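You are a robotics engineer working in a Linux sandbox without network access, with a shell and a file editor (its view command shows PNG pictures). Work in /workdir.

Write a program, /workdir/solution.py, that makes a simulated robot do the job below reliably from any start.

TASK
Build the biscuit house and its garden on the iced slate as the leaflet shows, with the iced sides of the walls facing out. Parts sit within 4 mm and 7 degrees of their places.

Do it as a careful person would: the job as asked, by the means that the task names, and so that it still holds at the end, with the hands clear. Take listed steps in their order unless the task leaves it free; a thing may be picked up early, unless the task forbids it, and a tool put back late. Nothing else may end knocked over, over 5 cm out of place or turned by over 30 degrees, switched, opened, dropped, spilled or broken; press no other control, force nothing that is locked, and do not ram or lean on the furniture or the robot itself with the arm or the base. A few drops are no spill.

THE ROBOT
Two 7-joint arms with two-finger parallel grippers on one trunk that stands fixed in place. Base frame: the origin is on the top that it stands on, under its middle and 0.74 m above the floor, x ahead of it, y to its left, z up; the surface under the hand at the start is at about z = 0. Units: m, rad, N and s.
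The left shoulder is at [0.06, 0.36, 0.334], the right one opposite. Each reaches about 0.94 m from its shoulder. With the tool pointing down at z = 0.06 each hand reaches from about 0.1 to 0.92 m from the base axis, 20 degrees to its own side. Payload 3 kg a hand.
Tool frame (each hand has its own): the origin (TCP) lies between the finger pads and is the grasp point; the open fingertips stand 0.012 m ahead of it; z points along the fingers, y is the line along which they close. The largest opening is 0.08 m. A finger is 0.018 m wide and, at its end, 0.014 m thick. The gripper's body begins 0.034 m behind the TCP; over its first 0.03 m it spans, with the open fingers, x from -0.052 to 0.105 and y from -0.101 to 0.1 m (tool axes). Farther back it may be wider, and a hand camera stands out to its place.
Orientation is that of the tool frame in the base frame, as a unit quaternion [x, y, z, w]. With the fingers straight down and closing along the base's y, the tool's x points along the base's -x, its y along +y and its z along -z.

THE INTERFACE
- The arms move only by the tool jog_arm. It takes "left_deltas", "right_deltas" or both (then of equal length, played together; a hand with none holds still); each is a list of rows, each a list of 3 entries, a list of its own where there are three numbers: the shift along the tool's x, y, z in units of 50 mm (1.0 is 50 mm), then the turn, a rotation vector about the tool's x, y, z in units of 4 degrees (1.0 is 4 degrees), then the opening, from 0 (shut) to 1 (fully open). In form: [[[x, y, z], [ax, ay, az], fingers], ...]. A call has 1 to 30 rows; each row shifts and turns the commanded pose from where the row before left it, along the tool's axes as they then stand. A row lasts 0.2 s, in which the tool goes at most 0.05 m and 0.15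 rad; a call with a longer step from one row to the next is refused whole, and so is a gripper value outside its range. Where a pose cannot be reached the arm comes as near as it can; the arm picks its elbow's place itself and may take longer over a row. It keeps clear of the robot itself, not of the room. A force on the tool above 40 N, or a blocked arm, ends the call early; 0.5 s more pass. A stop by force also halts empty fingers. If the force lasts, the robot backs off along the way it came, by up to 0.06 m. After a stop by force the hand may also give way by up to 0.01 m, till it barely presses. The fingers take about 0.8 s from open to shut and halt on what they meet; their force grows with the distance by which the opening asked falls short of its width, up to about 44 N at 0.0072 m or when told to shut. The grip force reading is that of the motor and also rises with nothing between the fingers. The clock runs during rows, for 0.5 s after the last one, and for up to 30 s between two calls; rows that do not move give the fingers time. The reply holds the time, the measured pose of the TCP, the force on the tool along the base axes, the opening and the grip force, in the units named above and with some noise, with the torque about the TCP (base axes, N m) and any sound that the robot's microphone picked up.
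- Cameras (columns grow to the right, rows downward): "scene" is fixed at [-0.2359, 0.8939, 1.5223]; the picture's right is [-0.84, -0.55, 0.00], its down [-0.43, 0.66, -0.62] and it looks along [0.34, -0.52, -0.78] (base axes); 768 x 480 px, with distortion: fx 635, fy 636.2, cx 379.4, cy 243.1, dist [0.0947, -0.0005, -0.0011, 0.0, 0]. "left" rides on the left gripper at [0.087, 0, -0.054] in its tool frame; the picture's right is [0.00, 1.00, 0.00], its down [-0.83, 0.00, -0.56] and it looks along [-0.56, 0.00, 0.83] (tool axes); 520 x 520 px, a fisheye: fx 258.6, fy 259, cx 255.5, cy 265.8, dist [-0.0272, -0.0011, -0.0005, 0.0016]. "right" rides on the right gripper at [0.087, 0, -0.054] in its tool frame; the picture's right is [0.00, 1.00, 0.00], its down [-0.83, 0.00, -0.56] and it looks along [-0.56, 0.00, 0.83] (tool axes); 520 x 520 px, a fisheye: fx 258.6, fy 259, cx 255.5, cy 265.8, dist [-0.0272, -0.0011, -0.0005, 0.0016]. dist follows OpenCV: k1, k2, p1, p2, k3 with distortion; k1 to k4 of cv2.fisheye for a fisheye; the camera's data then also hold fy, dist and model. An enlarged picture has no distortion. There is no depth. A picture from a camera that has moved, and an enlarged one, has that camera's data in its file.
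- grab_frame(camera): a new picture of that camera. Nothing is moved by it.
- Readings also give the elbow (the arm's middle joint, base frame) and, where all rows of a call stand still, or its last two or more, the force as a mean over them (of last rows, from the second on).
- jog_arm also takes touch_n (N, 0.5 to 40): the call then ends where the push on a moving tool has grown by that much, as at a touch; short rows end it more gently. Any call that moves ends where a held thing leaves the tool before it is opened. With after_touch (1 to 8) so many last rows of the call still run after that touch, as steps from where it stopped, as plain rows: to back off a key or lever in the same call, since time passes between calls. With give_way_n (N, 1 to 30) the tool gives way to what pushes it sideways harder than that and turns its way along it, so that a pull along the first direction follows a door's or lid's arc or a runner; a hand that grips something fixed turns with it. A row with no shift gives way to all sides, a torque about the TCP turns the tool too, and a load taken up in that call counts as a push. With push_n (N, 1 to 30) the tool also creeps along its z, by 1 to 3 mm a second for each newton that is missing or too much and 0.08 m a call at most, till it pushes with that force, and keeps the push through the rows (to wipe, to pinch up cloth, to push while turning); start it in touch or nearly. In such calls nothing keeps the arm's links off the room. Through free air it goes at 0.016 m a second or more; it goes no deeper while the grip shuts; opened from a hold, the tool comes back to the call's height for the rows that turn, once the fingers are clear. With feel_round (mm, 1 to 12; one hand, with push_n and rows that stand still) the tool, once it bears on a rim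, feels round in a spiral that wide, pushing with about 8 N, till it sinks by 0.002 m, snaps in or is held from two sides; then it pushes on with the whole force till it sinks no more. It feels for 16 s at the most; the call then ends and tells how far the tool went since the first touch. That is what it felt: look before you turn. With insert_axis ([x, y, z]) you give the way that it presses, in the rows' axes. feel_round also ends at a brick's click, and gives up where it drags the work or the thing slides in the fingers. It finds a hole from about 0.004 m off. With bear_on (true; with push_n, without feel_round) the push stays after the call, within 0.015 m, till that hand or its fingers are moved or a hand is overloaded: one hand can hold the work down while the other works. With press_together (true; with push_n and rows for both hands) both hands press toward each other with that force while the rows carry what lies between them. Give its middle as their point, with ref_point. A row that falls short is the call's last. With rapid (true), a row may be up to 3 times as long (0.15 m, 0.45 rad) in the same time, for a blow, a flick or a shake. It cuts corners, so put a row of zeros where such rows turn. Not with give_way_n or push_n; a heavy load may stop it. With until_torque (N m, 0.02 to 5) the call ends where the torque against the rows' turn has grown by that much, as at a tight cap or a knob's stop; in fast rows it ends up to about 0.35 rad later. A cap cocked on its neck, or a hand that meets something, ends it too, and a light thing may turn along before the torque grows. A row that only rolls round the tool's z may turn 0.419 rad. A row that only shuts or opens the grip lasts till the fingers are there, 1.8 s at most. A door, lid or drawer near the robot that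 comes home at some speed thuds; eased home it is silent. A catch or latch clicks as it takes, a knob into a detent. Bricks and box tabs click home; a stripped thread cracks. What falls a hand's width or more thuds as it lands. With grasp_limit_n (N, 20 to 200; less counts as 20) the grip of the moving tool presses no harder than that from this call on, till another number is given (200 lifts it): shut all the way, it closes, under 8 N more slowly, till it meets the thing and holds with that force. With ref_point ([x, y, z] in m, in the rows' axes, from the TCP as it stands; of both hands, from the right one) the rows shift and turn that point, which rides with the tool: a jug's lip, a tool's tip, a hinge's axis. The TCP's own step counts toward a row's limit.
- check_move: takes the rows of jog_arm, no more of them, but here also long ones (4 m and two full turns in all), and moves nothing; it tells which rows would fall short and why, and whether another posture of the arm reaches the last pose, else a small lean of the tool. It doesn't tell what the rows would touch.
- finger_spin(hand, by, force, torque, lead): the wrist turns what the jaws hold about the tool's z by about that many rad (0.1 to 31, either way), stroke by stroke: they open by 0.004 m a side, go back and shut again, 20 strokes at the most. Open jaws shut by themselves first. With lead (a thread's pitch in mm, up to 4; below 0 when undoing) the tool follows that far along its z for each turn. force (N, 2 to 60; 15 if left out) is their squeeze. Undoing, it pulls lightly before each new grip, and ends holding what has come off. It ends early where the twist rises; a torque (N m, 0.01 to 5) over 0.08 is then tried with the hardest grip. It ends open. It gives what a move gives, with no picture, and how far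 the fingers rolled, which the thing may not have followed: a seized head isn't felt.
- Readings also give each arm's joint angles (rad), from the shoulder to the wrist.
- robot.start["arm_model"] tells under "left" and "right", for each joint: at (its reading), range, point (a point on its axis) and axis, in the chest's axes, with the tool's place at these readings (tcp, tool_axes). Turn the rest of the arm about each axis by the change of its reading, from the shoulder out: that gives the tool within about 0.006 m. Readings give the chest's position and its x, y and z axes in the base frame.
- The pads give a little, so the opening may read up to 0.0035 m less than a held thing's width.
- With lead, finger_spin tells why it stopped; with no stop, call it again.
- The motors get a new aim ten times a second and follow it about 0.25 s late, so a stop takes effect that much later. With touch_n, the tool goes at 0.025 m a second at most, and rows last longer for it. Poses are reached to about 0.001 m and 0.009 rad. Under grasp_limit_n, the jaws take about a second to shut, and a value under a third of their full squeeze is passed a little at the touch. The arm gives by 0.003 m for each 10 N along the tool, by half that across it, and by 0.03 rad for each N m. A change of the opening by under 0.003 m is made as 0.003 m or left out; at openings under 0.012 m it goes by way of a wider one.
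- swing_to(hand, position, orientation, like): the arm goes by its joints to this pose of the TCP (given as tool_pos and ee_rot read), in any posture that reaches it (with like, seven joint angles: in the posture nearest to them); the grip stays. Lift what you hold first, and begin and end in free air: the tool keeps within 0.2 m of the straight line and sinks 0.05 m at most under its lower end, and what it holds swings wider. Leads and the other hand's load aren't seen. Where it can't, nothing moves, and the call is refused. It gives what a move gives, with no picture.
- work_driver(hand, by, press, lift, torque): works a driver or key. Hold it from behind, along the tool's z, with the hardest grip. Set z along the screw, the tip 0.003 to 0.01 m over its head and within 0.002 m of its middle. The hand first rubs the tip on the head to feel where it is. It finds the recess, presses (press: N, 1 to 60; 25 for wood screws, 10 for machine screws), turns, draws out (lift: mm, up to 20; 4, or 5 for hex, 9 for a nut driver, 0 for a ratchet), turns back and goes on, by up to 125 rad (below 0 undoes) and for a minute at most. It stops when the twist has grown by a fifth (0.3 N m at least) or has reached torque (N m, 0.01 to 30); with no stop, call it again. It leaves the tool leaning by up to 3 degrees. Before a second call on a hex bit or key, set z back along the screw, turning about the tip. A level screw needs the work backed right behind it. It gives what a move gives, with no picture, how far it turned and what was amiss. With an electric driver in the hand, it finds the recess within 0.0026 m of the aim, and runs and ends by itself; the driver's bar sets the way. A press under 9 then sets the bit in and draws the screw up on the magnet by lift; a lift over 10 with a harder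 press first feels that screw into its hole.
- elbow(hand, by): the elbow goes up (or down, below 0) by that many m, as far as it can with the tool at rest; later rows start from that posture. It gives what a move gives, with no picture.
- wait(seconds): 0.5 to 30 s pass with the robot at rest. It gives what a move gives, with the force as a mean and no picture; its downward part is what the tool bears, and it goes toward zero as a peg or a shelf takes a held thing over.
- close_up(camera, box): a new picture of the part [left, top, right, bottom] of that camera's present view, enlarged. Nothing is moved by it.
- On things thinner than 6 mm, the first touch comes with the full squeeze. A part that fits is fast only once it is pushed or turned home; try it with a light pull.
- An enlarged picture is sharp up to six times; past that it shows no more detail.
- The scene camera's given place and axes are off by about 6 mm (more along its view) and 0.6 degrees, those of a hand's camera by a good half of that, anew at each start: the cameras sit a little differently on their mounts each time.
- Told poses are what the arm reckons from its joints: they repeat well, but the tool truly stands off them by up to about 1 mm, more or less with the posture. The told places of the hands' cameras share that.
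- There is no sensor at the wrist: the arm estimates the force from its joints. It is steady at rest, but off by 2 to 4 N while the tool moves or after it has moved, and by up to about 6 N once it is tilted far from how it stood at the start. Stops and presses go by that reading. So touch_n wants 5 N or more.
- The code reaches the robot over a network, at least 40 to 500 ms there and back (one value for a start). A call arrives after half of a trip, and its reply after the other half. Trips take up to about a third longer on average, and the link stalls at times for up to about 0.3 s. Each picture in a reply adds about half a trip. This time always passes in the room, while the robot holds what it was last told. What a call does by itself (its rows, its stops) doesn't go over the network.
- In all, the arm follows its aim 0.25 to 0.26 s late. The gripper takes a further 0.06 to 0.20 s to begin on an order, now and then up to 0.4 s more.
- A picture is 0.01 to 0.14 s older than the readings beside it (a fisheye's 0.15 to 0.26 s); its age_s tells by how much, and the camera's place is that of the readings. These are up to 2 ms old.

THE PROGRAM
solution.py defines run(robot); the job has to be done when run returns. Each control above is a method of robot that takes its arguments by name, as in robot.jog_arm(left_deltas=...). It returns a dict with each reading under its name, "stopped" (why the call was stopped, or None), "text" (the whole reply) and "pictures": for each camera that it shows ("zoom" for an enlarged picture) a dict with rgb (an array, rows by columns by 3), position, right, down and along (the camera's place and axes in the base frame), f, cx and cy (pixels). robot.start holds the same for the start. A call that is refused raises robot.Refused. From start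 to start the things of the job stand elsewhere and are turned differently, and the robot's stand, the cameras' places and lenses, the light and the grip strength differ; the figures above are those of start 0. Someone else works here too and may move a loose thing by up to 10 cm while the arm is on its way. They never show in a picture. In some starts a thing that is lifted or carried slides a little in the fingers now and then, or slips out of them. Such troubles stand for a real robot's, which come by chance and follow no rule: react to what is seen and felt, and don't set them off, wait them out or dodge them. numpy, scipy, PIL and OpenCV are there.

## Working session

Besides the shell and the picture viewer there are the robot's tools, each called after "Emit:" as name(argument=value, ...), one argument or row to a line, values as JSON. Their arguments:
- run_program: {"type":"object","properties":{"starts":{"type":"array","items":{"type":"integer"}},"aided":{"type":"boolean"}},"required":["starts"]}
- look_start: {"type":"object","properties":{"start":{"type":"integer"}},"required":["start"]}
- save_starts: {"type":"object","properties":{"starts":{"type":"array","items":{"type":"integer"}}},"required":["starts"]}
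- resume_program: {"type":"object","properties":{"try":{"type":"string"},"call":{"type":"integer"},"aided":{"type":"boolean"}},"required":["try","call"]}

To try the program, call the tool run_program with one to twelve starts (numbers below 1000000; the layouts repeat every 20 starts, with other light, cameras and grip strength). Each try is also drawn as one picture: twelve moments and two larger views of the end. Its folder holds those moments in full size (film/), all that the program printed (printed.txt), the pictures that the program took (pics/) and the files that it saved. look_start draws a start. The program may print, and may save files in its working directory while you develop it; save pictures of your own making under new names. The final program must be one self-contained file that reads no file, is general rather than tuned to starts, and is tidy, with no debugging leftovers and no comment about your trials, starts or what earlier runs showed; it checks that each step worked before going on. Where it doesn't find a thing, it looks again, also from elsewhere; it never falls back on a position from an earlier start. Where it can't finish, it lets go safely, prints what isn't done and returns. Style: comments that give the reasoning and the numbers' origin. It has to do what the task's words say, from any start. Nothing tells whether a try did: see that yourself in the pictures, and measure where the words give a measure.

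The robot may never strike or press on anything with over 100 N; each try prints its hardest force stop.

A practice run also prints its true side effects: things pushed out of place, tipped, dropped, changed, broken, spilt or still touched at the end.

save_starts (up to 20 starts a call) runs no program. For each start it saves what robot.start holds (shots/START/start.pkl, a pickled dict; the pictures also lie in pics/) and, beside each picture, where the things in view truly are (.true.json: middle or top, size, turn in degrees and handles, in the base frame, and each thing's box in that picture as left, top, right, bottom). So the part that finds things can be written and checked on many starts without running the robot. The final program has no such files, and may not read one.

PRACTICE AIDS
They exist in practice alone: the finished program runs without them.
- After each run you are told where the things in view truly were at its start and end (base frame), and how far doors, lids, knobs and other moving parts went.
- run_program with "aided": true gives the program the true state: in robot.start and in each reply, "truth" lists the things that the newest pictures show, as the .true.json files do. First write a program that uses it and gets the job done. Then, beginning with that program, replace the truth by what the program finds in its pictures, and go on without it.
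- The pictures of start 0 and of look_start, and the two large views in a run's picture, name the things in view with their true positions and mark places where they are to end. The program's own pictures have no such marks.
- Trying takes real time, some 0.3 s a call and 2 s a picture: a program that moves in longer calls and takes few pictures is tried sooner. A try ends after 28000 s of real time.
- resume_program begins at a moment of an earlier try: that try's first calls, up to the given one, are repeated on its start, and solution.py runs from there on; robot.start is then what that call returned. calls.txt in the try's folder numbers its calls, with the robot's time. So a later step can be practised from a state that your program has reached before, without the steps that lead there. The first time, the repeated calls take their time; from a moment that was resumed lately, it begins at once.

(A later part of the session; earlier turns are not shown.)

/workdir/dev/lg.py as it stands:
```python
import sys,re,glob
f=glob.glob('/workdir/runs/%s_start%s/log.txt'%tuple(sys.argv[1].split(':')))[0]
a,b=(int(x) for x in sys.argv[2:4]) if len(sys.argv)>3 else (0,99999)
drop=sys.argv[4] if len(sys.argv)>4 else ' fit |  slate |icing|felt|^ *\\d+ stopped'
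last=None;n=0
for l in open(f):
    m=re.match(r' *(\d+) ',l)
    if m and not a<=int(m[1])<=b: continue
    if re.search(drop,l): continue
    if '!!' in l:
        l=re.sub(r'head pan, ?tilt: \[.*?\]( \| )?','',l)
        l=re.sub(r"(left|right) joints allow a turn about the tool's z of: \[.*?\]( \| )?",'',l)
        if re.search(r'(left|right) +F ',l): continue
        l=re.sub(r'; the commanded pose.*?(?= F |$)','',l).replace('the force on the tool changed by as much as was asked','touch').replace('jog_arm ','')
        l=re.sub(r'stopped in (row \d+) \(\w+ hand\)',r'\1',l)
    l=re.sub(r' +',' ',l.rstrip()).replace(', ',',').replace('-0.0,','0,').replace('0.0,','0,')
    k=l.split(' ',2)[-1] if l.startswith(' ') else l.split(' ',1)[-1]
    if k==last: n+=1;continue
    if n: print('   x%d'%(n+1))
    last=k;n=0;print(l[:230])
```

```bash
cd /workdir; for s in 68 74 72 71 61 63 66 67 70 77; do echo "== $s"; grep -E "pinch|TROUBLE|SLIP|END|!!" runs/023_start$s/log.txt | cut -c1-200 | head -40; done
```

```text
== 68
  84    !! jog_arm left stopped in row 9 (left hand): the force on the tool changed by as much as was asked; the commanded pose now lies on the row's line, as far along as the tool got F [-0.1, -2.1, 
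  85    !! jog_arm left the left tool went since the first touch: [-0.0011, -0.0001, -0.001] F [2.3, 1.0, 7.0] gap 0.0056
 166    !! jog_arm left stopped in row 7 (left hand): the force on the tool changed by as much as was asked; the commanded pose now lies on the row's line, as far along as the tool got F [-1.0, -2.1, 
 167    !! jog_arm left the left tool went since the first touch: [-0.0012, 0.0009, -0.0007] F [-0.3, -2.4, 8.0] gap 0.0056
 322   pinch 0.0008 0.0136 0.0 0.1
 325   pinch 0.001 0.0136 0.1 0.1
 328   pinch 0.0012 0.0124 0.0 0.0
 331   pinch 0.0014 0.0124 0.0 0.1
 334   pinch 0.0016 0.0124 0.0 0.1
 337   pinch 0.0024 0.0116 0.0 0.1
 340   pinch 0.0034 0.0106 1.3 1.4
 381 MEND wafer roll [0.0035 0.0058] None
 393 SLIP at swing_to right [441.2 -158.4 241.8 -32.7 176.8 -0.5] other [337.8 516.7 403.4 -44.4 172.1 0.9] clock 766.8
 393 TROUBLE the chocolate stick slipped out of the fingers
 472 TROUBLE no grasp suits the chocolate stick
 550 TROUBLE no chocolate stick was found
 628 TROUBLE no chocolate stick was found
 706 TROUBLE no chocolate stick was found
 707 END real 3449 cpu 212 MB 479
== 74
 262 SLIP at jog_arm right [421.6 -164.9 225.2 63.6 -153.3 8.4] other [242.7 565.2 308.2 101.8 121.4 -23.6] clock 437.6
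 262 TROUBLE the roof slipped out of the fingers
 378   pinch 0.0008 0.0133 0.9 0.6
 381   pinch 0.001 0.0119 3.4 3.1
 434    !! jog_arm right stopped in row 16 (right hand): the force on the tool changed by as much as was asked; the commanded pose now lies on the row's line, as far along as the tool got F [-1.6, -1.
 488    !! jog_arm right stopped in row 14 (right hand): the force on the tool changed by as much as was asked; the commanded pose now lies on the row's line, as far along as the tool got F [2.1, -3.1
 530    !! jog_arm right stopped in row 13 (right hand): the force on the tool changed by as much as was asked; the commanded pose now lies on the row's line, as far along as the tool got F [1.5, -1.2
 597 SLIP at swing_to left [393.5 -12.9 245.2 171.4 -44.7 16.2] other [-20.5 -985.7 458.5 133.7 118.2 -3.0] clock 1043.8
 597 TROUBLE the medium star slipped out of the fingers
 757   pinch 0.0008 0.0194 0.0 0.0
 760   pinch 0.001 0.0191 1.4 1.1
 763   pinch 0.0012 0.0191 0.7 0.1
 766   pinch 0.0014 0.0187 1.9 1.6
 921 END real 4487 cpu 330 MB 510
== 72
  81    !! jog_arm left stopped in row 9 (left hand): the force on the tool changed by as much as was asked; the commanded pose now lies on the row's line, as far along as the tool got F [2.6, -4.0, 3
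  82    !! jog_arm left the left tool went since the first touch: [-0.0003, -0.0006, -0.0076] | stopped in row 2 (left hand): it sank and bears again, or is held from two sides; the commanded pose is 
 315   pinch 0.0008 0.0132 1.1 1.3
 416    !! jog_arm right stopped in row 12 (right hand): the force on the tool changed by as much as was asked; the commanded pose now lies on the row's line, as far along as the tool got F [-0.2, -0.
 591   pinch 0.0008 0.019 1.6 1.0
 594   pinch 0.001 0.0192 1.4 0.7
 597   pinch 0.0012 0.0192 0.9 0.4
 600   pinch 0.0014 0.019 2.5 2.3
 772 END real 4216 cpu 265 MB 356
== 71
 331   pinch 0.0008 0.0136 0.6 1.2
 334   pinch 0.001 0.0133 2.1 1.2
 337   pinch 0.0012 0.0115 4.7 4.2
 527    !! jog_arm right stopped in row 12 (right hand): the force on the tool changed by as much as was asked; the commanded pose now lies on the row's line, as far along as the tool got F [1.4, -0.4
 609   pinch 0.0008 0.0192 0.2 0.1
 612   pinch 0.001 0.0192 0.1 0.1
 615   pinch 0.0012 0.0192 0.0 0.0
 618   pinch 0.0014 0.0185 1.9 2.1
 648   pinch 0.0008 0.0196 0.0 0.0
 651   pinch 0.001 0.0185 0.0 0.0
 654   pinch 0.0012 0.0185 0.0 0.1
 657   pinch 0.0014 0.0185 0.0 0.1
 660   pinch 0.0016 0.0185 0.1 0.0
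 663   pinch 0.0024 0.0175 0.2 0.0
 666   pinch 0.0034 0.0164 0.1 0.1
 669 TROUBLE the fingers did not get hold of the meringue tip
 732   pinch 0.0008 0.0192 0.0 0.0
 735   pinch 0.001 0.0192 0.0 0.1
 738   pinch 0.0012 0.0192 0.0 0.0
 741   pinch 0.0014 0.0185 1.7 2.1
 894 END real 4380 cpu 309 MB 371
== 61
 316   pinch 0.0008 0.0129 0.1 0.1
 319   pinch 0.001 0.0131 0.4 1.3
 328 TROUBLE the wafer roll slipped out of the fingers
 420   pinch 0.0008 0.0129 0.1 0.1
 423   pinch 0.001 0.0129 0.1 0.2
 426   pinch 0.0012 0.0129 0.1 0.0
 429   pinch 0.0014 0.0129 0.1 0.1
 432   pinch 0.0016 0.0129 0.0 0.1
 435   pinch 0.0024 0.012 0.0 0.0
 438   pinch 0.0034 0.0108 0.1 0.1
 441 TROUBLE the fingers did not get hold of the wafer roll
 531   pinch 0.0008 0.0138 0.1 0.0
 534   pinch 0.001 0.0126 0.0 0.0
 537   pinch 0.0012 0.0126 0.0 0.0
 540   pinch 0.0014 0.0126 0.1 0.0
 543   pinch 0.0016 0.0126 0.0 0.0
 546   pinch 0.0024 0.0117 0.1 0.1
 549   pinch 0.0034 0.0108 0.2 0.1
 552 TROUBLE the fingers did not get hold of the wafer roll
 633 TROUBLE no wafer roll was found
 722   pinch 0.0008 0.0129 0.1 0.1
 725   pinch 0.001 0.0129 0.2 0.1
 728   pinch 0.0012 0.0129 0.1 0.0
 731   pinch 0.0014 0.0129 0.0 0.1
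 734   pinch 0.0016 0.012 0.1 0.1
 737   pinch 0.0024 0.012 0.0 0.0
 740   pinch 0.0034 0.0108 0.1 0.2
 743 TROUBLE the fingers did not get hold of the wafer roll
 744 END real 3004 cpu 196 MB 340
== 63
  64 SLIP at jog_arm left [457.9 392.9 211.5 -124.9 129.3 -0.2] other [374.6 -404.2 288.4 -115.7 137.8 0.2] clock 115.8
  64 TROUBLE the round window gable slipped out of the fingers
 173    !! jog_arm right stopped in row 9 (right hand): the force on the tool changed by as much as was asked; the commanded pose now lies on the row's line, as far along as the tool got F [-1.3, 0.3,
 174    !! jog_arm right the right tool went since the first touch: [-0.0032, -0.0026, 0.0006] F [2.4, 2.1, -3.0] gap 0.0059
 185    !! jog_arm right stopped in row 8 (right hand): the force on the tool changed by as much as was asked; the commanded pose now lies on the row's line, as far along as the tool got F [-0.6, 1.1,
 186    !! jog_arm right the right tool went since the first touch: [-0.0015, -0.0015, -0.0102] | stopped in row 2 (right hand): it sank and bears again, or is held from two sides; the commanded pose 
 330 TROUBLE the roof did not stay in its place
 413 MEND wall [0.0038 0.0325] ('left', np.float64(0.13), '[-0.0 0.0 49.5 0.0 180.0 0.0]')
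 472 TROUBLE no roof was found
 552 TROUBLE no roof was found
 630 TROUBLE no roof was found
 631 END real 2658 cpu 183 MB 394
== 66
 146    !! jog_arm left stopped in row 8 (left hand): the force on the tool changed by as much as was asked; the commanded pose now lies on the row's line, as far along as the tool got F [-1.6, -0.9, 
 147    !! jog_arm left the left tool went since the first touch: [-0.0005, -0.0003, -0.0077] | stopped in row 2 (left hand): it sank and bears again, or is held from two sides; the commanded pose is 
 288 TROUBLE the roof did not stay in its place
 383 MEND wall [0.0033 0.0528] ('left', np.float64(0.11), '[-0.0 0.0 49.5 0.0 180.0 -0.0]')
 397    !! jog_arm left stopped in row 2 (left hand): the force on the tool changed by as much as was asked; the commanded pose now lies on the row's line, as far along as the tool got F [-3.6, -0.7, 
 400    !! jog_arm left stopped in row 2 (left hand): the force on the tool changed by as much as was asked; the commanded pose now lies on the row's line, as far along as the tool got F [-1.2, -1.1, 
 450 TROUBLE no roof was found
 532 TROUBLE no roof was found
 609 TROUBLE no roof was found
 686 TROUBLE no roof was found
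 687 END real 3401 cpu 235 MB 450
== 67
 108    !! jog_arm left stopped in row 8 (left hand): the force on the tool changed by as much as was asked; the commanded pose now lies on the row's line, as far along as the tool got F [-0.3, 0.6, 0
 109    !! jog_arm left the left tool went since the first touch: [0.0008, 0.0004, -0.0051] | stopped in row 2 (left hand): the force on the tool passed its limit at 46 N (the readings are from after 
 120    !! jog_arm left stopped in row 8 (left hand): the force on the tool changed by as much as was asked; the commanded pose now lies on the row's line, as far along as the tool got F [-1.1, 0.5, 1
 121    !! jog_arm left the left tool went since the first touch: [-0.0007, 0.0005, -0.008] | stopped in row 2 (left hand): it sank and bears again, or is held from two sides; the commanded pose is no
 327   pinch 0.0008 0.0133 1.3 1.8
 412    !! jog_arm right stopped in row 8 (right hand): the force on the tool changed by as much as was asked; the commanded pose now lies on the row's line, as far along as the tool got F [-0.1, -2.1
 438    !! jog_arm right stopped in row 13 (right hand): the force on the tool changed by as much as was asked; the commanded pose now lies on the row's line, as far along as the tool got F [1.5, -0.8
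 488   pinch 0.0008 0.0189 0.8 0.6
 491   pinch 0.001 0.0192 0.2 0.7
 494   pinch 0.0012 0.0192 0.6 0.5
 497   pinch 0.0014 0.0189 2.1 2.1
 518    !! jog_arm right stopped in row 12 (right hand): the force on the tool changed by as much as was asked; the commanded pose now lies on the row's line, as far along as the tool got F [0.9, -1.2
 675   pinch 0.0008 0.0196 1.7 1.5
 827 END real 4191 cpu 305 MB 424
== 70
 123    !! jog_arm right stopped in row 8 (right hand): the force on the tool changed by as much as was asked; the commanded pose now lies on the row's line, as far along as the tool got F [1.7, 0.3, 
 124    !! jog_arm right the right tool went since the first touch: [0.0012, -0.0002, 0.0004] F [-6.1, 4.4, 5.4] gap 0.0059
 336   pinch 0.0008 0.0132 2.4 2.2
 466    !! jog_arm right stopped in row 9 (right hand): the force on the tool changed by as much as was asked; the commanded pose now lies on the row's line, as far along as the tool got F [1.8, 2.4, 
 526    !! jog_arm right stopped in row 12 (right hand): the force on the tool changed by as much as was asked; the commanded pose now lies on the row's line, as far along as the tool got F [1.5, 1.5,
 613   pinch 0.0008 0.0195 2.6 2.6
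 783 END real 4085 cpu 293 MB 362
== 77
 201    !! jog_arm right stopped in row 12 (right hand): the force on the tool changed by as much as was asked; the commanded pose now lies on the row's line, as far along as the tool got F [-2.5, -0.
 320   pinch 0.0008 0.0133 1.0 0.4
 323   pinch 0.001 0.0123 3.5 3.4
 377    !! jog_arm right stopped in row 15 (right hand): the force on the tool changed by as much as was asked; the commanded pose now lies on the row's line, as far along as the tool got F [-0.2, 1.1
 430   pinch 0.0008 0.0196 0.1 0.1
 433   pinch 0.001 0.0185 0.1 0.0
 436   pinch 0.0012 0.0185 0.1 0.0
 439   pinch 0.0014 0.0185 0.1 0.3
 442   pinch 0.0016 0.0185 0.1 0.1
 445   pinch 0.0024 0.0175 0.1 0.1
 448   pinch 0.0034 0.0164 0.1 0.0
 451 TROUBLE the fingers did not get hold of the meringue tip
 510   pinch 0.0008 0.0192 0.1 0.1
 513   pinch 0.001 0.0192 0.1 0.1
 516   pinch 0.0012 0.0185 0.0 0.0
 519   pinch 0.0014 0.0185 0.0 0.0
 522   pinch 0.0016 0.0185 0.0 0.1
 525   pinch 0.0024 0.0175 0.1 0.1
 528   pinch 0.0034 0.0164 0.1 0.0
 531 TROUBLE the fingers did not get hold of the meringue tip
 588   pinch 0.0008 0.0192 0.1 0.1
 591   pinch 0.001 0.0192 0.1 0.0
 594   pinch 0.0012 0.0192 0.0 0.1
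 597   pinch 0.0014 0.0182 0.1 0.0
 600   pinch 0.0016 0.0182 0.2 0.0
 603   pinch 0.0024 0.0171 0.0 0.1
 606   pinch 0.0034 0.0164 0.1 0.0
 609 TROUBLE the fingers did not get hold of the meringue tip
 665   pinch 0.0008 0.0192 0.0 0.0
 668   pinch 0.001 0.0192 0.0 0.2
 671   pinch 0.0012 0.0185 0.0 0.1
 674   pinch 0.0014 0.0185 0.0 0.0
 677   pinch 0.0016 0.0185 0.0 0.0
 680   pinch 0.0024 0.0175 0.1 0.1
 683   pinch 0.0034 0.0164 0.1 0.1
 686 TROUBLE the fingers did not get hold of the meringue tip
 745   pinch 0.0008 0.0192 0.1 0.0
 748   pinch 0.001 0.0192 0.0 0.1
 751   pinch 0.0012 0.0192 0.2 0.0
 754   pinch 0.0014 0.0182 0.0 0.2
```

```bash
cd /workdir; cat dev/p5.py; for s in 43 47 49 51; do echo == $s; grep -vE "gauge|confirm|found|survey|calib" runs/022_start$s/log.txt | cut -c1-170 | tail -42; done
```

```text
START=int(os.getcwd().split('start')[-1].split('_')[0])
class Done(Trouble):pass
def experiment(self,w,name,shorts,count):
    rng=np.random.default_rng(START);h=self.hand
    def go(o,n):
        self.opening=o
        return self.call('jog_arm',**{h+'_deltas':[[[0,0,0],[0,0,0],o/MAX_GAP]]*n},grasp_limit_n=200)
    for i in range(count):
        n=[1,1,4][i%3] if name=='rigid' else 1 if START%3 else 4
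        d=rng.choice([0.0035,0.005,0.008]);s=rng.uniform(*shorts)
        a=go(w-s+d,1);b=go(w-s,n);c=self.call('wait',seconds=0.5)
        e=self.call('jog_arm',**{h+'_deltas':[[[0,0,-0.002*(-1)**i],[0,0,0],self.opening/MAX_GAP]]*2})
        g=lambda r:'%.1f %.1f'%(1000*r[h+'_finger_gap'],r[h+'_finger_force'])
        note('X',name,n,'%.1f'%(1000*a[h+'_finger_gap']),'%.2f'%(1000*(w-s)),g(b),g(c),g(e),'%.2f'%(b['clock']-a['clock']))
    go(w+0.01,1);self.move(backed_off(self.pose,0.06));raise Done()
_sf=Arm.set_fingers
def sf(self,opening):
    if opening==0: experiment(self,0.0180,'rigid',(-0.0003,0.0022),45)
    _sf(self,opening)
Arm.set_fingers=sf
Arm.pinch=lambda self,w:experiment(self,w,'roll' if w<0.016 else 'tip',(0.0003,0.002) if w<0.016 else (0.0,0.0013),30)
def build(self):
    for kind in (ROOF,ROLL,TIP):
        try:
            part=next(p for p in self.scene.parts if p.kind is kind)
            plan=self.plan(part,[inv(self.scene.slate)@raised(part.pose,h) for h in (0.03,0.02,0.01)])
            while not self.grip(plan,part):pass
        except Done:pass
        except Exception as e:note('FAILED',repr(e))
Builder.build=build
Builder.finish=lambda self:None
== 43
 342 X roll 1 20.8 13.12 13.0 1.7 13.0 0.8 13.0 1.2 0.90
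 346 X roll 1 21.1 12.76 11.6 4.3 11.6 4.5 11.6 4.7 0.90
 350 X roll 1 16.7 13.61 13.8 0.2 13.8 0.5 13.8 0.2 1.30
 354 X roll 1 20.8 12.76 13.0 0.9 13.0 1.0 13.0 1.0 0.90
 358 X roll 1 18.1 13.50 14.0 0.0 14.0 0.1 14.0 0.1 1.00
 362 X roll 1 18.1 12.84 13.2 0.6 13.2 0.5 13.2 0.6 1.00
 366 X roll 1 18.1 13.18 13.5 1.0 13.5 0.6 13.8 1.8 1.00
 370 X roll 1 17.8 13.00 13.2 2.0 13.2 1.3 13.2 1.5 0.80
 374 X roll 1 18.1 13.54 13.2 0.6 13.2 0.8 13.2 1.5 1.00
 378 X roll 1 21.3 13.57 13.5 1.0 13.8 1.4 13.8 0.6 0.90
 382 X roll 1 17.8 12.71 13.0 1.1 13.0 1.5 13.0 1.1 1.00
 395 X tip 1 25.1 19.74 20.0 0.1 20.0 0.1 20.0 0.1 1.10
 399 X tip 1 25.1 19.77 20.0 0.1 20.0 0.0 20.0 0.1 1.00
 403 X tip 1 23.2 19.04 19.7 1.6 19.7 1.5 19.7 2.1 1.00
 407 X tip 1 27.5 19.51 19.7 0.8 19.7 0.6 19.7 0.8 1.00
 411 X tip 1 27.8 19.46 19.7 0.2 19.7 0.5 19.7 0.1 0.90
 415 X tip 1 26.7 19.25 19.4 2.8 19.4 2.5 19.4 2.8 1.00
 419 X tip 1 23.5 18.56 19.4 3.6 19.4 3.5 19.4 3.6 0.90
 423 X tip 1 23.5 18.64 19.2 2.8 19.2 4.1 19.4 4.1 1.00
 427 X tip 1 23.5 19.44 19.7 1.4 19.7 1.2 19.7 1.0 1.30
 431 X tip 1 22.7 19.25 19.7 0.3 19.7 0.1 19.7 0.3 1.30
 435 X tip 1 24.8 19.40 19.7 0.1 19.7 0.1 19.7 0.1 1.00
 439 X tip 1 22.7 18.56 19.4 3.0 19.4 2.5 19.4 2.6 1.00
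 443 X tip 1 22.4 19.10 18.9 8.9 18.9 9.4 18.9 8.9 1.20
 447 X tip 1 27.0 19.17 19.4 1.5 19.4 1.9 19.7 2.5 1.00
 451 X tip 1 26.7 19.03 19.4 2.7 19.4 2.9 19.4 3.3 0.90
 455 X tip 1 26.5 18.57 19.2 3.6 19.4 3.5 19.4 3.4 1.00
 459 X tip 1 27.3 19.76 19.7 1.1 19.7 1.6 19.7 1.4 1.00
 463 X tip 1 27.8 19.65 19.7 0.3 19.7 0.1 19.7 0.1 1.00
 467 X tip 1 27.8 19.64 19.7 0.1 19.7 0.0 19.7 0.0 1.00
 471 X tip 1 27.8 19.36 19.7 0.0 19.7 0.1 19.7 0.0 1.00
 475 X tip 1 26.7 19.08 19.4 2.6 19.4 2.5 19.4 2.1 1.00
 479 X tip 1 23.5 19.73 19.7 1.2 19.7 1.4 19.7 0.7 1.20
 483 X tip 1 26.7 19.08 19.4 2.9 19.4 2.6 19.4 2.3 1.00
 487 X tip 1 24.3 19.65 19.7 0.8 19.7 0.9 19.7 1.3 1.00
 491 X tip 1 23.8 19.14 19.4 2.4 19.4 2.8 19.4 2.6 1.00
 495 X tip 1 24.3 19.40 19.7 0.9 19.7 1.1 19.7 0.7 1.00
 499 X tip 1 24.6 19.26 19.7 0.2 19.7 0.1 19.7 0.3 0.90
 503 X tip 1 24.6 19.68 19.7 0.0 19.7 0.0 19.7 0.0 1.00
 507 X tip 1 27.8 19.70 19.7 0.0 19.7 0.1 19.7 0.0 0.90
 511 X tip 1 23.8 19.05 19.4 2.2 19.4 2.7 19.4 2.4 1.00
 513 END real 1743 cpu 59 MB 309
== 47
 338 X roll 1 18.0 13.21 13.0 0.1 13.0 0.1 13.0 0.1 1.00
 342 X roll 1 18.0 12.98 13.0 0.0 13.0 0.0 13.0 0.1 0.80
 346 X roll 1 16.9 12.01 11.9 0.1 11.9 0.0 11.9 0.0 1.20
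 350 X roll 1 19.8 12.25 11.9 0.0 11.9 0.0 11.9 0.0 0.90
 354 X roll 1 15.8 12.93 13.0 0.1 13.0 0.1 13.0 0.1 1.30
 358 X roll 1 20.9 12.60 13.0 0.0 13.0 0.0 13.0 0.0 1.00
 362 X roll 1 19.8 12.10 11.9 0.1 11.9 0.0 11.9 0.1 1.00
 366 X roll 1 19.8 12.06 11.9 0.2 11.9 0.1 11.9 0.1 0.90
 370 X roll 1 15.8 12.63 13.0 0.1 13.0 0.0 13.0 0.1 1.30
 374 X roll 1 16.9 13.30 13.0 0.0 13.0 0.1 13.0 0.1 1.30
 392 X tip 1 22.0 18.82 19.1 1.2 19.1 1.1 19.1 1.2 1.30
 396 X tip 1 27.4 19.20 19.4 0.4 19.4 0.1 19.4 0.5 1.00
 400 X tip 1 22.3 18.54 19.1 3.0 19.1 2.3 19.1 2.6 1.30
 404 X tip 1 23.0 19.38 19.1 1.0 19.1 1.2 19.1 0.9 1.30
 408 X tip 1 26.3 18.68 19.1 3.6 19.1 2.5 19.1 2.6 1.00
 412 X tip 1 23.0 19.13 19.1 0.8 19.1 0.9 19.1 1.3 1.30
 416 X tip 1 24.1 18.82 18.4 8.0 18.4 7.6 18.4 7.6 1.10
 420 X tip 1 22.3 18.77 18.7 1.5 18.7 1.8 18.7 2.0 1.20
 424 X tip 1 26.6 18.73 19.1 0.9 19.1 0.5 19.1 0.7 5.50
 428 X tip 1 24.1 19.01 19.1 0.8 19.1 0.1 19.1 0.0 1.00
 432 X tip 1 23.0 19.40 19.1 0.2 19.1 0.1 19.1 0.4 1.30
 436 X tip 1 24.1 18.87 19.1 0.1 19.1 0.5 19.1 0.0 5.60
 440 X tip 1 23.0 19.55 19.1 0.1 19.1 0.1 19.1 0.1 1.30
 444 X tip 1 27.0 19.01 19.1 0.1 19.1 0.1 19.1 0.1 1.20
 448 X tip 1 22.0 19.08 19.1 0.1 19.1 0.1 19.1 0.0 1.30
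 452 X tip 1 23.0 19.65 20.2 0.1 20.2 0.1 20.2 0.0 1.30
 454    !! jog_arm left stopped in row 1 (left hand): the held thing left the tool; the commanded pose is now the measured one F [-2.7, 1.3, 0.0] gap 0.0187
 456 X tip 1 23.0 18.56 18.7 2.1 18.7 1.9 18.7 1.8 1.20
 460 X tip 1 26.6 18.57 19.1 0.9 19.1 0.7 19.1 0.6 0.90
 464 X tip 1 22.0 18.85 19.1 0.3 19.1 0.1 19.1 0.1 1.20
 468 X tip 1 27.0 18.89 19.1 0.3 19.1 0.3 19.1 0.1 5.60
 472 X tip 1 24.1 19.42 19.1 0.3 19.1 0.0 19.1 0.0 0.80
 476 X tip 1 24.1 19.25 19.1 0.0 19.1 0.1 19.1 0.0 1.00
 480 X tip 1 23.0 18.51 18.7 2.4 18.7 2.8 18.7 2.4 1.00
 484 X tip 1 26.6 18.69 19.1 1.2 19.1 0.8 19.1 1.1 0.90
 488 X tip 1 23.0 19.21 19.1 0.2 19.1 0.9 19.1 0.3 1.20
 492 X tip 1 27.0 18.96 19.1 0.2 19.1 0.5 19.1 0.0 0.90
 496 X tip 1 27.0 18.58 18.4 7.9 18.4 7.9 18.4 7.7 1.00
 500 X tip 1 26.3 18.54 18.7 2.1 18.7 2.1 18.7 2.2 1.00
 504 X tip 1 22.7 18.98 18.7 0.8 18.7 0.8 18.7 0.5 1.30
 508 X tip 1 23.0 19.49 19.8 0.0 19.8 0.1 19.8 0.0 1.30
 510 END real 1430 cpu 55 MB 296
== 49
 336 X roll 1 17.8 12.73 12.9 0.1 12.9 0.0 12.9 0.1 1.00
 340 X roll 1 17.1 13.59 14.0 0.1 14.0 0.0 14.0 0.1 1.30
 344 X roll 1 17.1 12.40 11.9 0.0 11.9 0.1 11.9 0.0 1.00
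 348 X roll 1 16.1 12.81 12.9 0.2 12.9 0.0 12.9 0.1 1.40
 352 X roll 1 17.8 12.78 12.9 0.1 12.9 0.0 12.9 0.0 1.00
 356 X roll 1 21.0 12.65 12.9 0.0 12.9 0.1 12.9 0.0 1.00
 360 X roll 1 17.1 12.54 12.9 0.1 12.9 0.0 12.9 0.2 1.00
 364 X roll 1 17.8 13.21 12.9 0.1 12.9 0.2 12.9 0.1 1.00
 368 X roll 1 16.1 12.01 11.9 0.0 11.9 0.2 11.9 0.0 1.00
 372 X roll 1 17.8 13.35 12.9 0.0 12.9 0.0 12.9 0.0 1.00
 383    !! jog_arm right stopped in row 1 (right hand): the held thing left the tool; the commanded pose is now the measured one F [-2.4, -0.4, -1.6] gap 0.0175
 385 X tip 1 22.0 19.03 17.5 1.9 19.2 0.0 19.2 0.1 1.10
 389 X tip 1 24.5 19.29 19.2 0.1 19.2 0.2 19.2 0.0 1.00
 393 X tip 1 24.5 18.95 19.2 0.0 19.2 0.0 19.2 0.1 1.00
 397 X tip 1 24.5 19.78 19.2 0.1 19.2 0.2 19.2 0.1 1.00
 401 X tip 1 23.4 18.51 18.5 0.2 18.5 0.1 18.5 0.1 1.00
 405 X tip 1 27.3 19.14 19.2 0.0 19.2 0.0 19.2 0.0 1.00
 409 X tip 1 22.4 18.64 18.5 0.2 18.5 0.0 18.5 0.1 1.30
 413 X tip 1 22.4 18.99 19.2 0.0 19.2 0.1 19.2 0.1 1.40
 417 X tip 1 22.4 18.87 18.5 0.0 18.5 0.1 18.5 0.0 0.80
 421 X tip 1 23.4 18.59 18.5 0.1 18.5 0.0 18.5 0.0 1.00
 425 X tip 1 23.4 19.78 19.2 0.0 19.2 0.1 19.2 0.1 0.80
 429 X tip 1 24.5 19.62 19.2 0.0 19.2 0.1 19.2 0.1 1.00
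 433 X tip 1 24.5 19.75 19.2 0.0 19.2 0.0 19.2 0.1 1.00
 437 X tip 1 26.2 18.69 18.5 0.0 18.5 0.2 18.5 0.0 1.20
 441 X tip 1 24.5 19.76 19.2 0.0 19.2 0.1 19.2 0.1 1.00
 445 X tip 1 24.5 19.67 19.2 0.0 19.2 0.2 19.2 0.1 1.00
 449 X tip 1 24.5 19.05 19.2 0.0 19.2 0.1 19.2 0.0 1.00
 453 X tip 1 26.2 18.67 18.5 0.1 18.5 0.0 18.5 0.1 1.00
 457 X tip 1 26.2 18.70 18.5 0.0 18.5 0.0 18.5 0.1 1.00
 461 X tip 1 27.3 19.48 19.2 0.1 19.2 0.1 19.2 0.0 1.00
 465 X tip 1 24.5 19.06 19.2 0.0 19.2 0.1 19.2 0.1 1.00
 469 X tip 1 23.4 19.72 19.2 0.0 19.2 0.1 19.2 0.1 1.40
 473 X tip 1 22.4 18.80 18.5 0.0 18.5 0.1 18.5 0.1 1.30
 477 X tip 1 22.4 19.12 19.2 0.1 19.2 0.0 19.2 0.1 1.30
 481 X tip 1 24.5 19.10 19.2 0.0 19.2 0.0 19.2 0.1 1.00
 485 X tip 1 27.3 18.99 19.2 0.1 19.2 0.0 19.2 0.1 1.00
 489 X tip 1 24.5 18.91 18.5 0.0 18.5 0.0 18.5 0.1 1.00
 493 X tip 1 24.5 19.43 19.2 0.0 19.2 0.0 19.2 0.0 1.00
 497 X tip 1 22.4 18.51 18.5 0.1 18.5 0.1 18.5 0.0 0.80
 501 X tip 1 24.5 19.53 19.2 0.0 19.2 0.0 19.2 0.1 1.00
 503 END real 1333 cpu 58 MB 302
== 51
 208 X rigid 4 18.5 16.25 17.0 5.4 17.0 5.7 17.0 5.5 1.50
 212 X rigid 1 22.1 16.92 15.8 31.4 15.6 30.4 15.4 30.2 1.30
 216 X rigid 1 19.4 15.88 16.3 3.3 16.3 3.3 16.3 3.0 1.40
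 220 X rigid 4 21.4 17.52 17.3 0.1 17.3 0.0 17.3 0.2 1.50
 224 X rigid 1 21.4 16.16 16.6 0.9 16.6 0.2 16.6 0.8 5.70
 228 X rigid 1 25.7 17.96 17.5 0.2 17.5 0.0 17.5 0.1 1.20
 232 X rigid 4 25.7 17.22 17.5 0.0 17.5 0.0 17.5 0.0 1.70
 236 X rigid 1 24.7 16.29 16.6 0.1 16.6 0.2 16.6 0.0 1.20
 240 X rigid 1 21.6 17.07 16.6 0.0 16.6 0.1 16.6 0.1 1.10
 244 X rigid 4 20.6 17.25 17.5 0.0 17.5 0.1 17.5 0.1 1.60
 258 X roll 4 18.0 13.18 13.2 1.2 13.4 0.5 13.4 1.1 1.70
 262 X roll 4 21.4 13.27 13.7 1.3 13.7 0.9 13.7 0.8 6.30
 266 X roll 4 16.8 12.36 11.8 4.2 11.8 4.0 11.8 4.0 1.90
 270 X roll 4 16.8 13.33 13.7 0.2 13.7 0.4 13.7 0.1 1.50
 274 X roll 4 17.8 12.45 11.8 4.4 11.8 4.0 11.8 4.0 1.90
 278 X roll 4 20.6 12.98 13.2 1.7 13.2 2.0 13.2 1.8 1.70
 282 X roll 4 16.3 12.15 11.5 4.5 11.5 4.2 11.5 4.5 1.90
 286 X roll 4 17.5 12.36 11.8 4.6 11.8 4.4 11.8 3.7 1.90
 290 X roll 4 15.6 12.43 11.8 3.5 11.8 4.3 11.8 4.0 1.50
 294 X roll 4 16.8 13.01 13.2 1.9 13.2 2.1 13.2 1.9 1.50
 298 X roll 4 18.2 13.34 13.7 0.7 13.7 1.1 13.7 1.6 1.70
 302 X roll 4 20.6 13.00 13.2 2.2 13.2 2.4 13.2 2.2 1.70
 306 X roll 4 20.4 12.71 13.0 2.3 13.0 2.0 13.0 1.8 1.70
 310 X roll 4 20.9 12.45 11.8 3.7 11.8 4.1 11.8 3.4 1.80
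 314 X roll 4 18.7 13.31 13.7 0.4 13.7 0.3 13.7 0.3 1.80
 318 X roll 4 18.7 13.61 13.7 0.1 13.7 0.0 13.7 0.0 1.70
 322 X roll 4 20.6 13.09 13.2 2.3 13.2 2.1 13.2 2.1 1.70
 326 X roll 4 17.3 13.54 13.7 0.4 13.7 0.9 13.7 1.4 1.50
 330 X roll 4 16.8 12.87 13.2 2.0 13.2 2.3 13.2 1.9 1.50
 334 X roll 4 16.3 13.10 11.8 3.8 11.8 3.2 11.8 3.5 1.50
 338 X roll 4 20.9 13.12 13.4 1.8 13.4 1.9 13.4 2.0 1.70
 342 X roll 4 17.3 12.75 13.0 1.8 13.0 2.2 13.0 2.0 1.70
 346 X roll 4 16.1 12.25 12.5 1.6 12.5 2.4 12.5 1.8 1.50
 350 X roll 4 18.7 13.64 13.7 0.4 13.7 0.3 13.7 0.1 1.70
 354 X roll 4 20.6 13.06 13.2 1.8 13.2 1.6 13.2 1.8 1.70
 358 X roll 4 21.4 13.28 13.7 1.0 13.7 1.5 13.7 1.0 6.30
 362 X roll 4 16.8 12.78 13.2 1.8 13.2 1.7 13.2 1.6 1.50
 366 X roll 4 16.3 12.50 12.7 1.6 12.7 2.0 12.7 2.2 1.50
 370 X roll 4 18.0 13.17 13.4 1.7 13.4 2.0 13.4 2.2 1.80
 374 X roll 4 20.4 12.03 11.8 0.1 11.8 0.0 11.8 0.0 2.20
2132 CAP
2132 END real 6003 cpu 228 MB 306
```

```bash
cd /workdir; awk '$1>=312 && $1<=345' runs/023_start68/trace.txt | sed -E 's/\[[-0-9. ]+\] None//' | cut -c1-200; python dev/lg.py 023:68 300 345; echo; awk '$1>=420 && $1<=437' runs/023_start77/trace.txt | sed -E 's/\[[-0-9. ]+\] None//' | cut -c1-200; python dev/lg.py 023:77 410 440
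```

```text
312 625.0 1702 wait right [268.1 -19.7 246.9 -61.3 169.0 -0.2]  0.08 [0.2, -1.0, -0.4] []
313 625.0 1703 close_up right [268.1 -19.7 246.9 -61.3 169.0 -0.2]  0.08 None 
314 630.8 1717 swing_to left [258.9 452.5 239.9 98.0 -96.9 45.7] [-0.691 -0.482 -0.215  2.854  0.443  1.48   0.525] [-0.7128 -0.4792 -0.189   2.8512  0.4465  1.4848  0.5119] 0.08 [-1.7, -1.2, 1.5] []
315 632.6 1721 jog_arm left [258.3 452.8 94.4 97.2 -97.9 45.3]  0.0244 [0.0, -2.1, 0.8] []
316 632.6 1723 close_up left [258.3 452.8 94.4 97.2 -97.9 45.3]  0.0244 None 
317 634.6 1726 jog_arm left [258.6 452.9 61.1 97.7 -97.6 45.4]  0.0244 [-2.0, 0.7, 2.9] []
318 635.7 1728 jog_arm left [258.4 452.6 59.9 97.6 -97.4 45.5]  0.0244 [-2.5, -0.9, 2.5] []
319 638.0 1732 jog_arm left [257.5 452.1 35.2 97.6 -97.4 45.5]  0.0244 [1.2, -1.6, 2.5] []
320 639.6 1735 jog_arm left [257.6 452.1 35.3 97.6 -97.4 45.5]  0.0244 [1.2, -1.7, 2.7] []
321 642.1 1741 jog_arm left [257.6 452.1 35.2 97.6 -97.4 45.5]  0.0136 [0.7, -1.6, 3.3] []
322 643.4 1744 wait left [257.6 452.1 35.2 97.6 -97.4 45.5]  0.0136 [0.7, -1.4, 3.2] []
323 645.3 1747 jog_arm left [257.6 452.1 35.2 97.6 -97.4 45.5]  0.0244 [0.5, -1.5, 3.2] []
324 647.1 1750 jog_arm left [257.6 452.1 35.1 97.6 -97.4 45.5]  0.0136 [0.7, -1.2, 3.0] []
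325 648.5 1752 wait left [257.6 452.1 35.2 97.6 -97.4 45.5]  0.0136 [0.5, -1.7, 3.3] []
326 650.4 1756 jog_arm left [257.5 452.1 35.1 97.6 -97.4 45.5]  0.0244 [0.6, -1.3, 3.3] []
327 652.2 1760 jog_arm left [257.5 452.1 35.1 97.6 -97.4 45.5]  0.0124 [0.7, -1.4, 3.2] []
328 653.6 1762 wait left [257.5 452.1 35.1 97.6 -97.4 45.5]  0.0124 [0.5, -1.3, 3.3] []
329 655.4 1765 jog_arm left [257.5 452.1 35.0 97.6 -97.4 45.5]  0.0244 [0.7, -1.4, 3.2] []
330 657.3 1768 jog_arm left [257.5 452.0 35.0 97.6 -97.4 45.5]  0.0124 [0.7, -1.4, 3.4] []
331 658.6 1770 wait left [257.5 452.0 35.0 97.6 -97.4 45.5]  0.0124 [0.6, -1.3, 3.2] []
332 660.5 1774 jog_arm left [257.5 452.0 35.0 97.6 -97.4 45.5]  0.0244 [0.7, -1.3, 3.0] []
333 662.4 1776 jog_arm left [257.5 452.0 35.5 97.6 -97.4 45.5]  0.0124 [-0.6, -1.3, 3.2] []
334 663.7 1779 wait left [257.5 452.0 35.5 97.6 -97.4 45.5]  0.0124 [-0.4, -1.4, 3.2] []
335 665.6 1782 jog_arm left [257.4 452.0 35.4 97.6 -97.4 45.5]  0.0244 [-0.7, -1.4, 3.1] []
336 667.6 1786 jog_arm left [257.4 452.0 35.4 97.6 -97.4 45.5]  0.0116 [-0.5, -1.5, 3.1] []
337 669.0 1788 wait left [257.4 452.0 35.4 97.6 -97.4 45.5]  0.0116 [-0.3, -1.4, 3.2] []
338 670.9 1791 jog_arm left [257.4 452.0 35.4 97.6 -97.4 45.5]  0.0244 [-0.3, -1.5, 3.1] []
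339 672.8 1795 jog_arm left [257.4 452.0 35.3 97.6 -97.4 45.5]  0.0106 [-0.3, -1.5, 3.3] []
340 674.1 1799 wait left [257.4 452.0 35.3 97.6 -97.4 45.5]  0.0106 [-0.3, -1.4, 3.3] []
341 676.1 1805 jog_arm left [257.1 451.9 54.9 97.6 -97.4 45.5]  0.0106 [-2.0, -1.6, 0.8] []
342 678.4 1812 jog_arm left [256.1 451.8 241.2 97.7 -97.4 45.5]  0.0106 [0.7, -1.6, 0.6] []
343 681.3 1820 swing_to left [449.0 80.6 240.0 -11.5 -129.7 -5.3] [0.403 0.419 0.115 1.763 0.227 1.791 0.305] [0.4079 0.4187 0.1088 1.7638 0.2313 1.7917 0.306 ] 0.0106 [-0.7, 0.2, 1.4] []
344 684.8 1830 swing_to right [223.7 31.3 247.4 -28.3 160.0 4.3] [ 1.384 -0.321 -0.173  2.704 -0.518  0.614  1.271] [ 1.4356 -0.3263 -0.2286  2.7038 -0.5524  0.6192  1.2944] 0.08 [1.1, -1.2, -0.3] []
345 686.1 1833 wait right [223.9 31.1 247.5 -28.3 160.0 4.3]  0.08 [1.1, -1.1, -0.3] []
 313 remeasure round window gable 0.84 [-0.3 -0.7 -1.1 0.6 -0.1 -0.0]
 313 JUDGE round window gable [-0.3 -0.7 -1.1 0.6 -0.1 -0.0] [0.0016 0.0099] True
 313 remeasure door gable 0.87 [0.3 -0.3 -1.0 0.3 0.0 0.0]
 313 JUDGE door gable [0.3 -0.3 -1.0 0.3 0.0 0.0] [0.0012 0.0055] True
 313 remeasure roof 0.87 [-0.5 0.3 0.6 -0.1 0.1 -0.0]
 313 JUDGE roof [0.5 -0.3 0.6 -0.2 -0.1 180.0] [0.0008 0.0023] True
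 313 loose 0.79 0.79 [0.0 0.2 -0.1 -0.0 0.5 0.0]
 313 remeasure roof 0.79 [0.0 0.2 -0.1 0.0 0.5 0.0]
 313 JUDGE roof [0.0 0.2 -0.1 0.0 0.5 0.0] [0.0002 0.0082] True
 313 == FILL wafer roll clock 625.0 real 1706
 313 PLAN wafer roll left 2.55 [57.7 0.0 18.1 -0.0 -130.0 0.0]
 316 confirm wafer roll 0.79 0.99 [-0.2 0.5 -0.0 0.0 0.2 0.1]
 322 pinch 0.0008 0.0136 0.0 0.1
 325 pinch 0.001 0.0136 0.1 0.1
 328 pinch 0.0012 0.0124 0.0 0.0
 331 pinch 0.0014 0.0124 0.0 0.1
 334 pinch 0.0016 0.0124 0.0 0.1
 337 pinch 0.0024 0.0116 0.0 0.1
 340 pinch 0.0034 0.0106 1.3 1.4
 340 grip 0.0106 0.014 [0.5 0.6 0.3 -0.0 0.0 -0.0]
 344 watcher True [-168.1 -59.7 135.6 0.0 0.0 0.0]

420 710.5 2038 jog_arm left [348.8 -215.4 240.2 -157.3 57.0 36.6]  0.0801 [0.0, 0.1, -0.1] []
421 713.0 2042 swing_to left [520.7 163.2 317.1 -120.2 -93.2 -8.5] [-0.07   0.143  0.613  1.927 -0.344  1.531 -1.176] [-0.08    0.148   0.6265  1.923  -0.3475  1.5375 -1.1735] 0.0801 [-0.4, 1.2, 0.1] 
422 715.5 2048 swing_to left [340.9 513.6 402.9 -44.3 172.2 0.9] [-0.499 -0.798 -0.002  2.599 -0.002  1.302  0.003] [-0.5 -0.8  0.   2.6  0.   1.3  0. ] 0.0801 [-0.3, -0.4, 0.0] []
423 719.3 2055 swing_to right [272.4 -451.4 239.7 -21.3 -148.6 -5.9] [-0.267 -0.529 -0.108  2.801 -0.082  1.395 -0.024] [-0.2741 -0.5311 -0.098   2.8014 -0.0802  1.3937 -0.0235] 0.0584 [0.8, -0.5, 0.8
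424 720.9 2058 jog_arm right [273.4 -451.2 91.9 -21.5 -148.8 -5.8]  0.0304 [-0.9, 0.0, 0.7] []
425 720.9 2059 close_up right [273.4 -451.2 91.9 -21.5 -148.8 -5.8]  0.0304 None 
426 722.2 2062 jog_arm right [274.4 -450.3 56.0 -21.5 -148.8 -5.8]  0.0304 [0.8, -1.2, 1.5] []
427 724.1 2065 jog_arm right [274.5 -450.4 31.7 -21.6 -148.4 -5.4]  0.0304 [-0.8, 1.0, 0.0] []
428 725.5 2068 jog_arm right [274.5 -450.3 31.8 -21.6 -148.4 -5.4]  0.0304 [-0.8, 1.0, 0.0] []
429 727.2 2074 jog_arm right [274.4 -450.3 31.8 -21.6 -148.3 -5.4]  0.0196 [-0.8, 1.0, 0.0] []
430 728.3 2076 wait right [274.5 -450.3 31.8 -21.6 -148.4 -5.4]  0.0196 [-0.9, 0.9, 0.0] []
431 729.8 2078 jog_arm right [274.4 -450.3 31.8 -21.6 -148.3 -5.4]  0.0297 [-0.9, 1.0, 0.0] []
432 731.4 2081 jog_arm right [274.4 -450.3 31.7 -21.6 -148.4 -5.4]  0.0185 [-0.9, 0.9, 0.0] []
433 732.4 2083 wait right [274.4 -450.3 31.7 -21.6 -148.4 -5.4]  0.0185 [-0.9, 1.0, 0.0] []
434 733.9 2086 jog_arm right [274.4 -450.3 31.7 -21.6 -148.4 -5.4]  0.0297 [-0.8, 1.0, 0.1] []
435 735.5 2089 jog_arm right [274.4 -450.3 31.7 -21.6 -148.4 -5.4]  0.0185 [-0.8, 1.0, 0.0] []
436 736.5 2091 wait right [274.4 -450.3 31.7 -21.6 -148.4 -5.4]  0.0185 [-0.8, 1.0, 0.0] []
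437 738.1 2093 jog_arm right [274.4 -450.3 31.6 -21.6 -148.4 -5.4]  0.0297 [-0.8, 1.0, 0.0] []
 412 held [(105,0.9),(76,0.93),(73,0.93)] [0.2,1.1,0,0,0,0,-0.7,-0.3,0.1,0.2,1.1,0.1]
 412 seated large star [1.2 0.7 0.4 -1.3 0.4 0.2]
 418 remeasure large star 0.97 [0.1 0.3 -1.0 -0.6 0.2 0.3]
 418 JUDGE large star [0.2 -0.2 -1.0 -0.1 0.8 -119.7] [0.0011 0.0124] True
 418 == FILL medium star clock 679.5 real 1939
 418 STAGE meringue tip right 1.67 [0.27 0.16 0.01] [1.6 -0.7 21.4 -29.3 -147.5 -7.9]
 425 confirm meringue tip 0.59 0.7 [1.7 0.5 0.0 -0.3 0.0 -1.2]
 430 pinch 0.0008 0.0196 0.1 0.1
 433 pinch 0.001 0.0185 0.1 0.0
 436 pinch 0.0012 0.0185 0.1 0.0
 439 pinch 0.0014 0.0185 0.1 0.3
```

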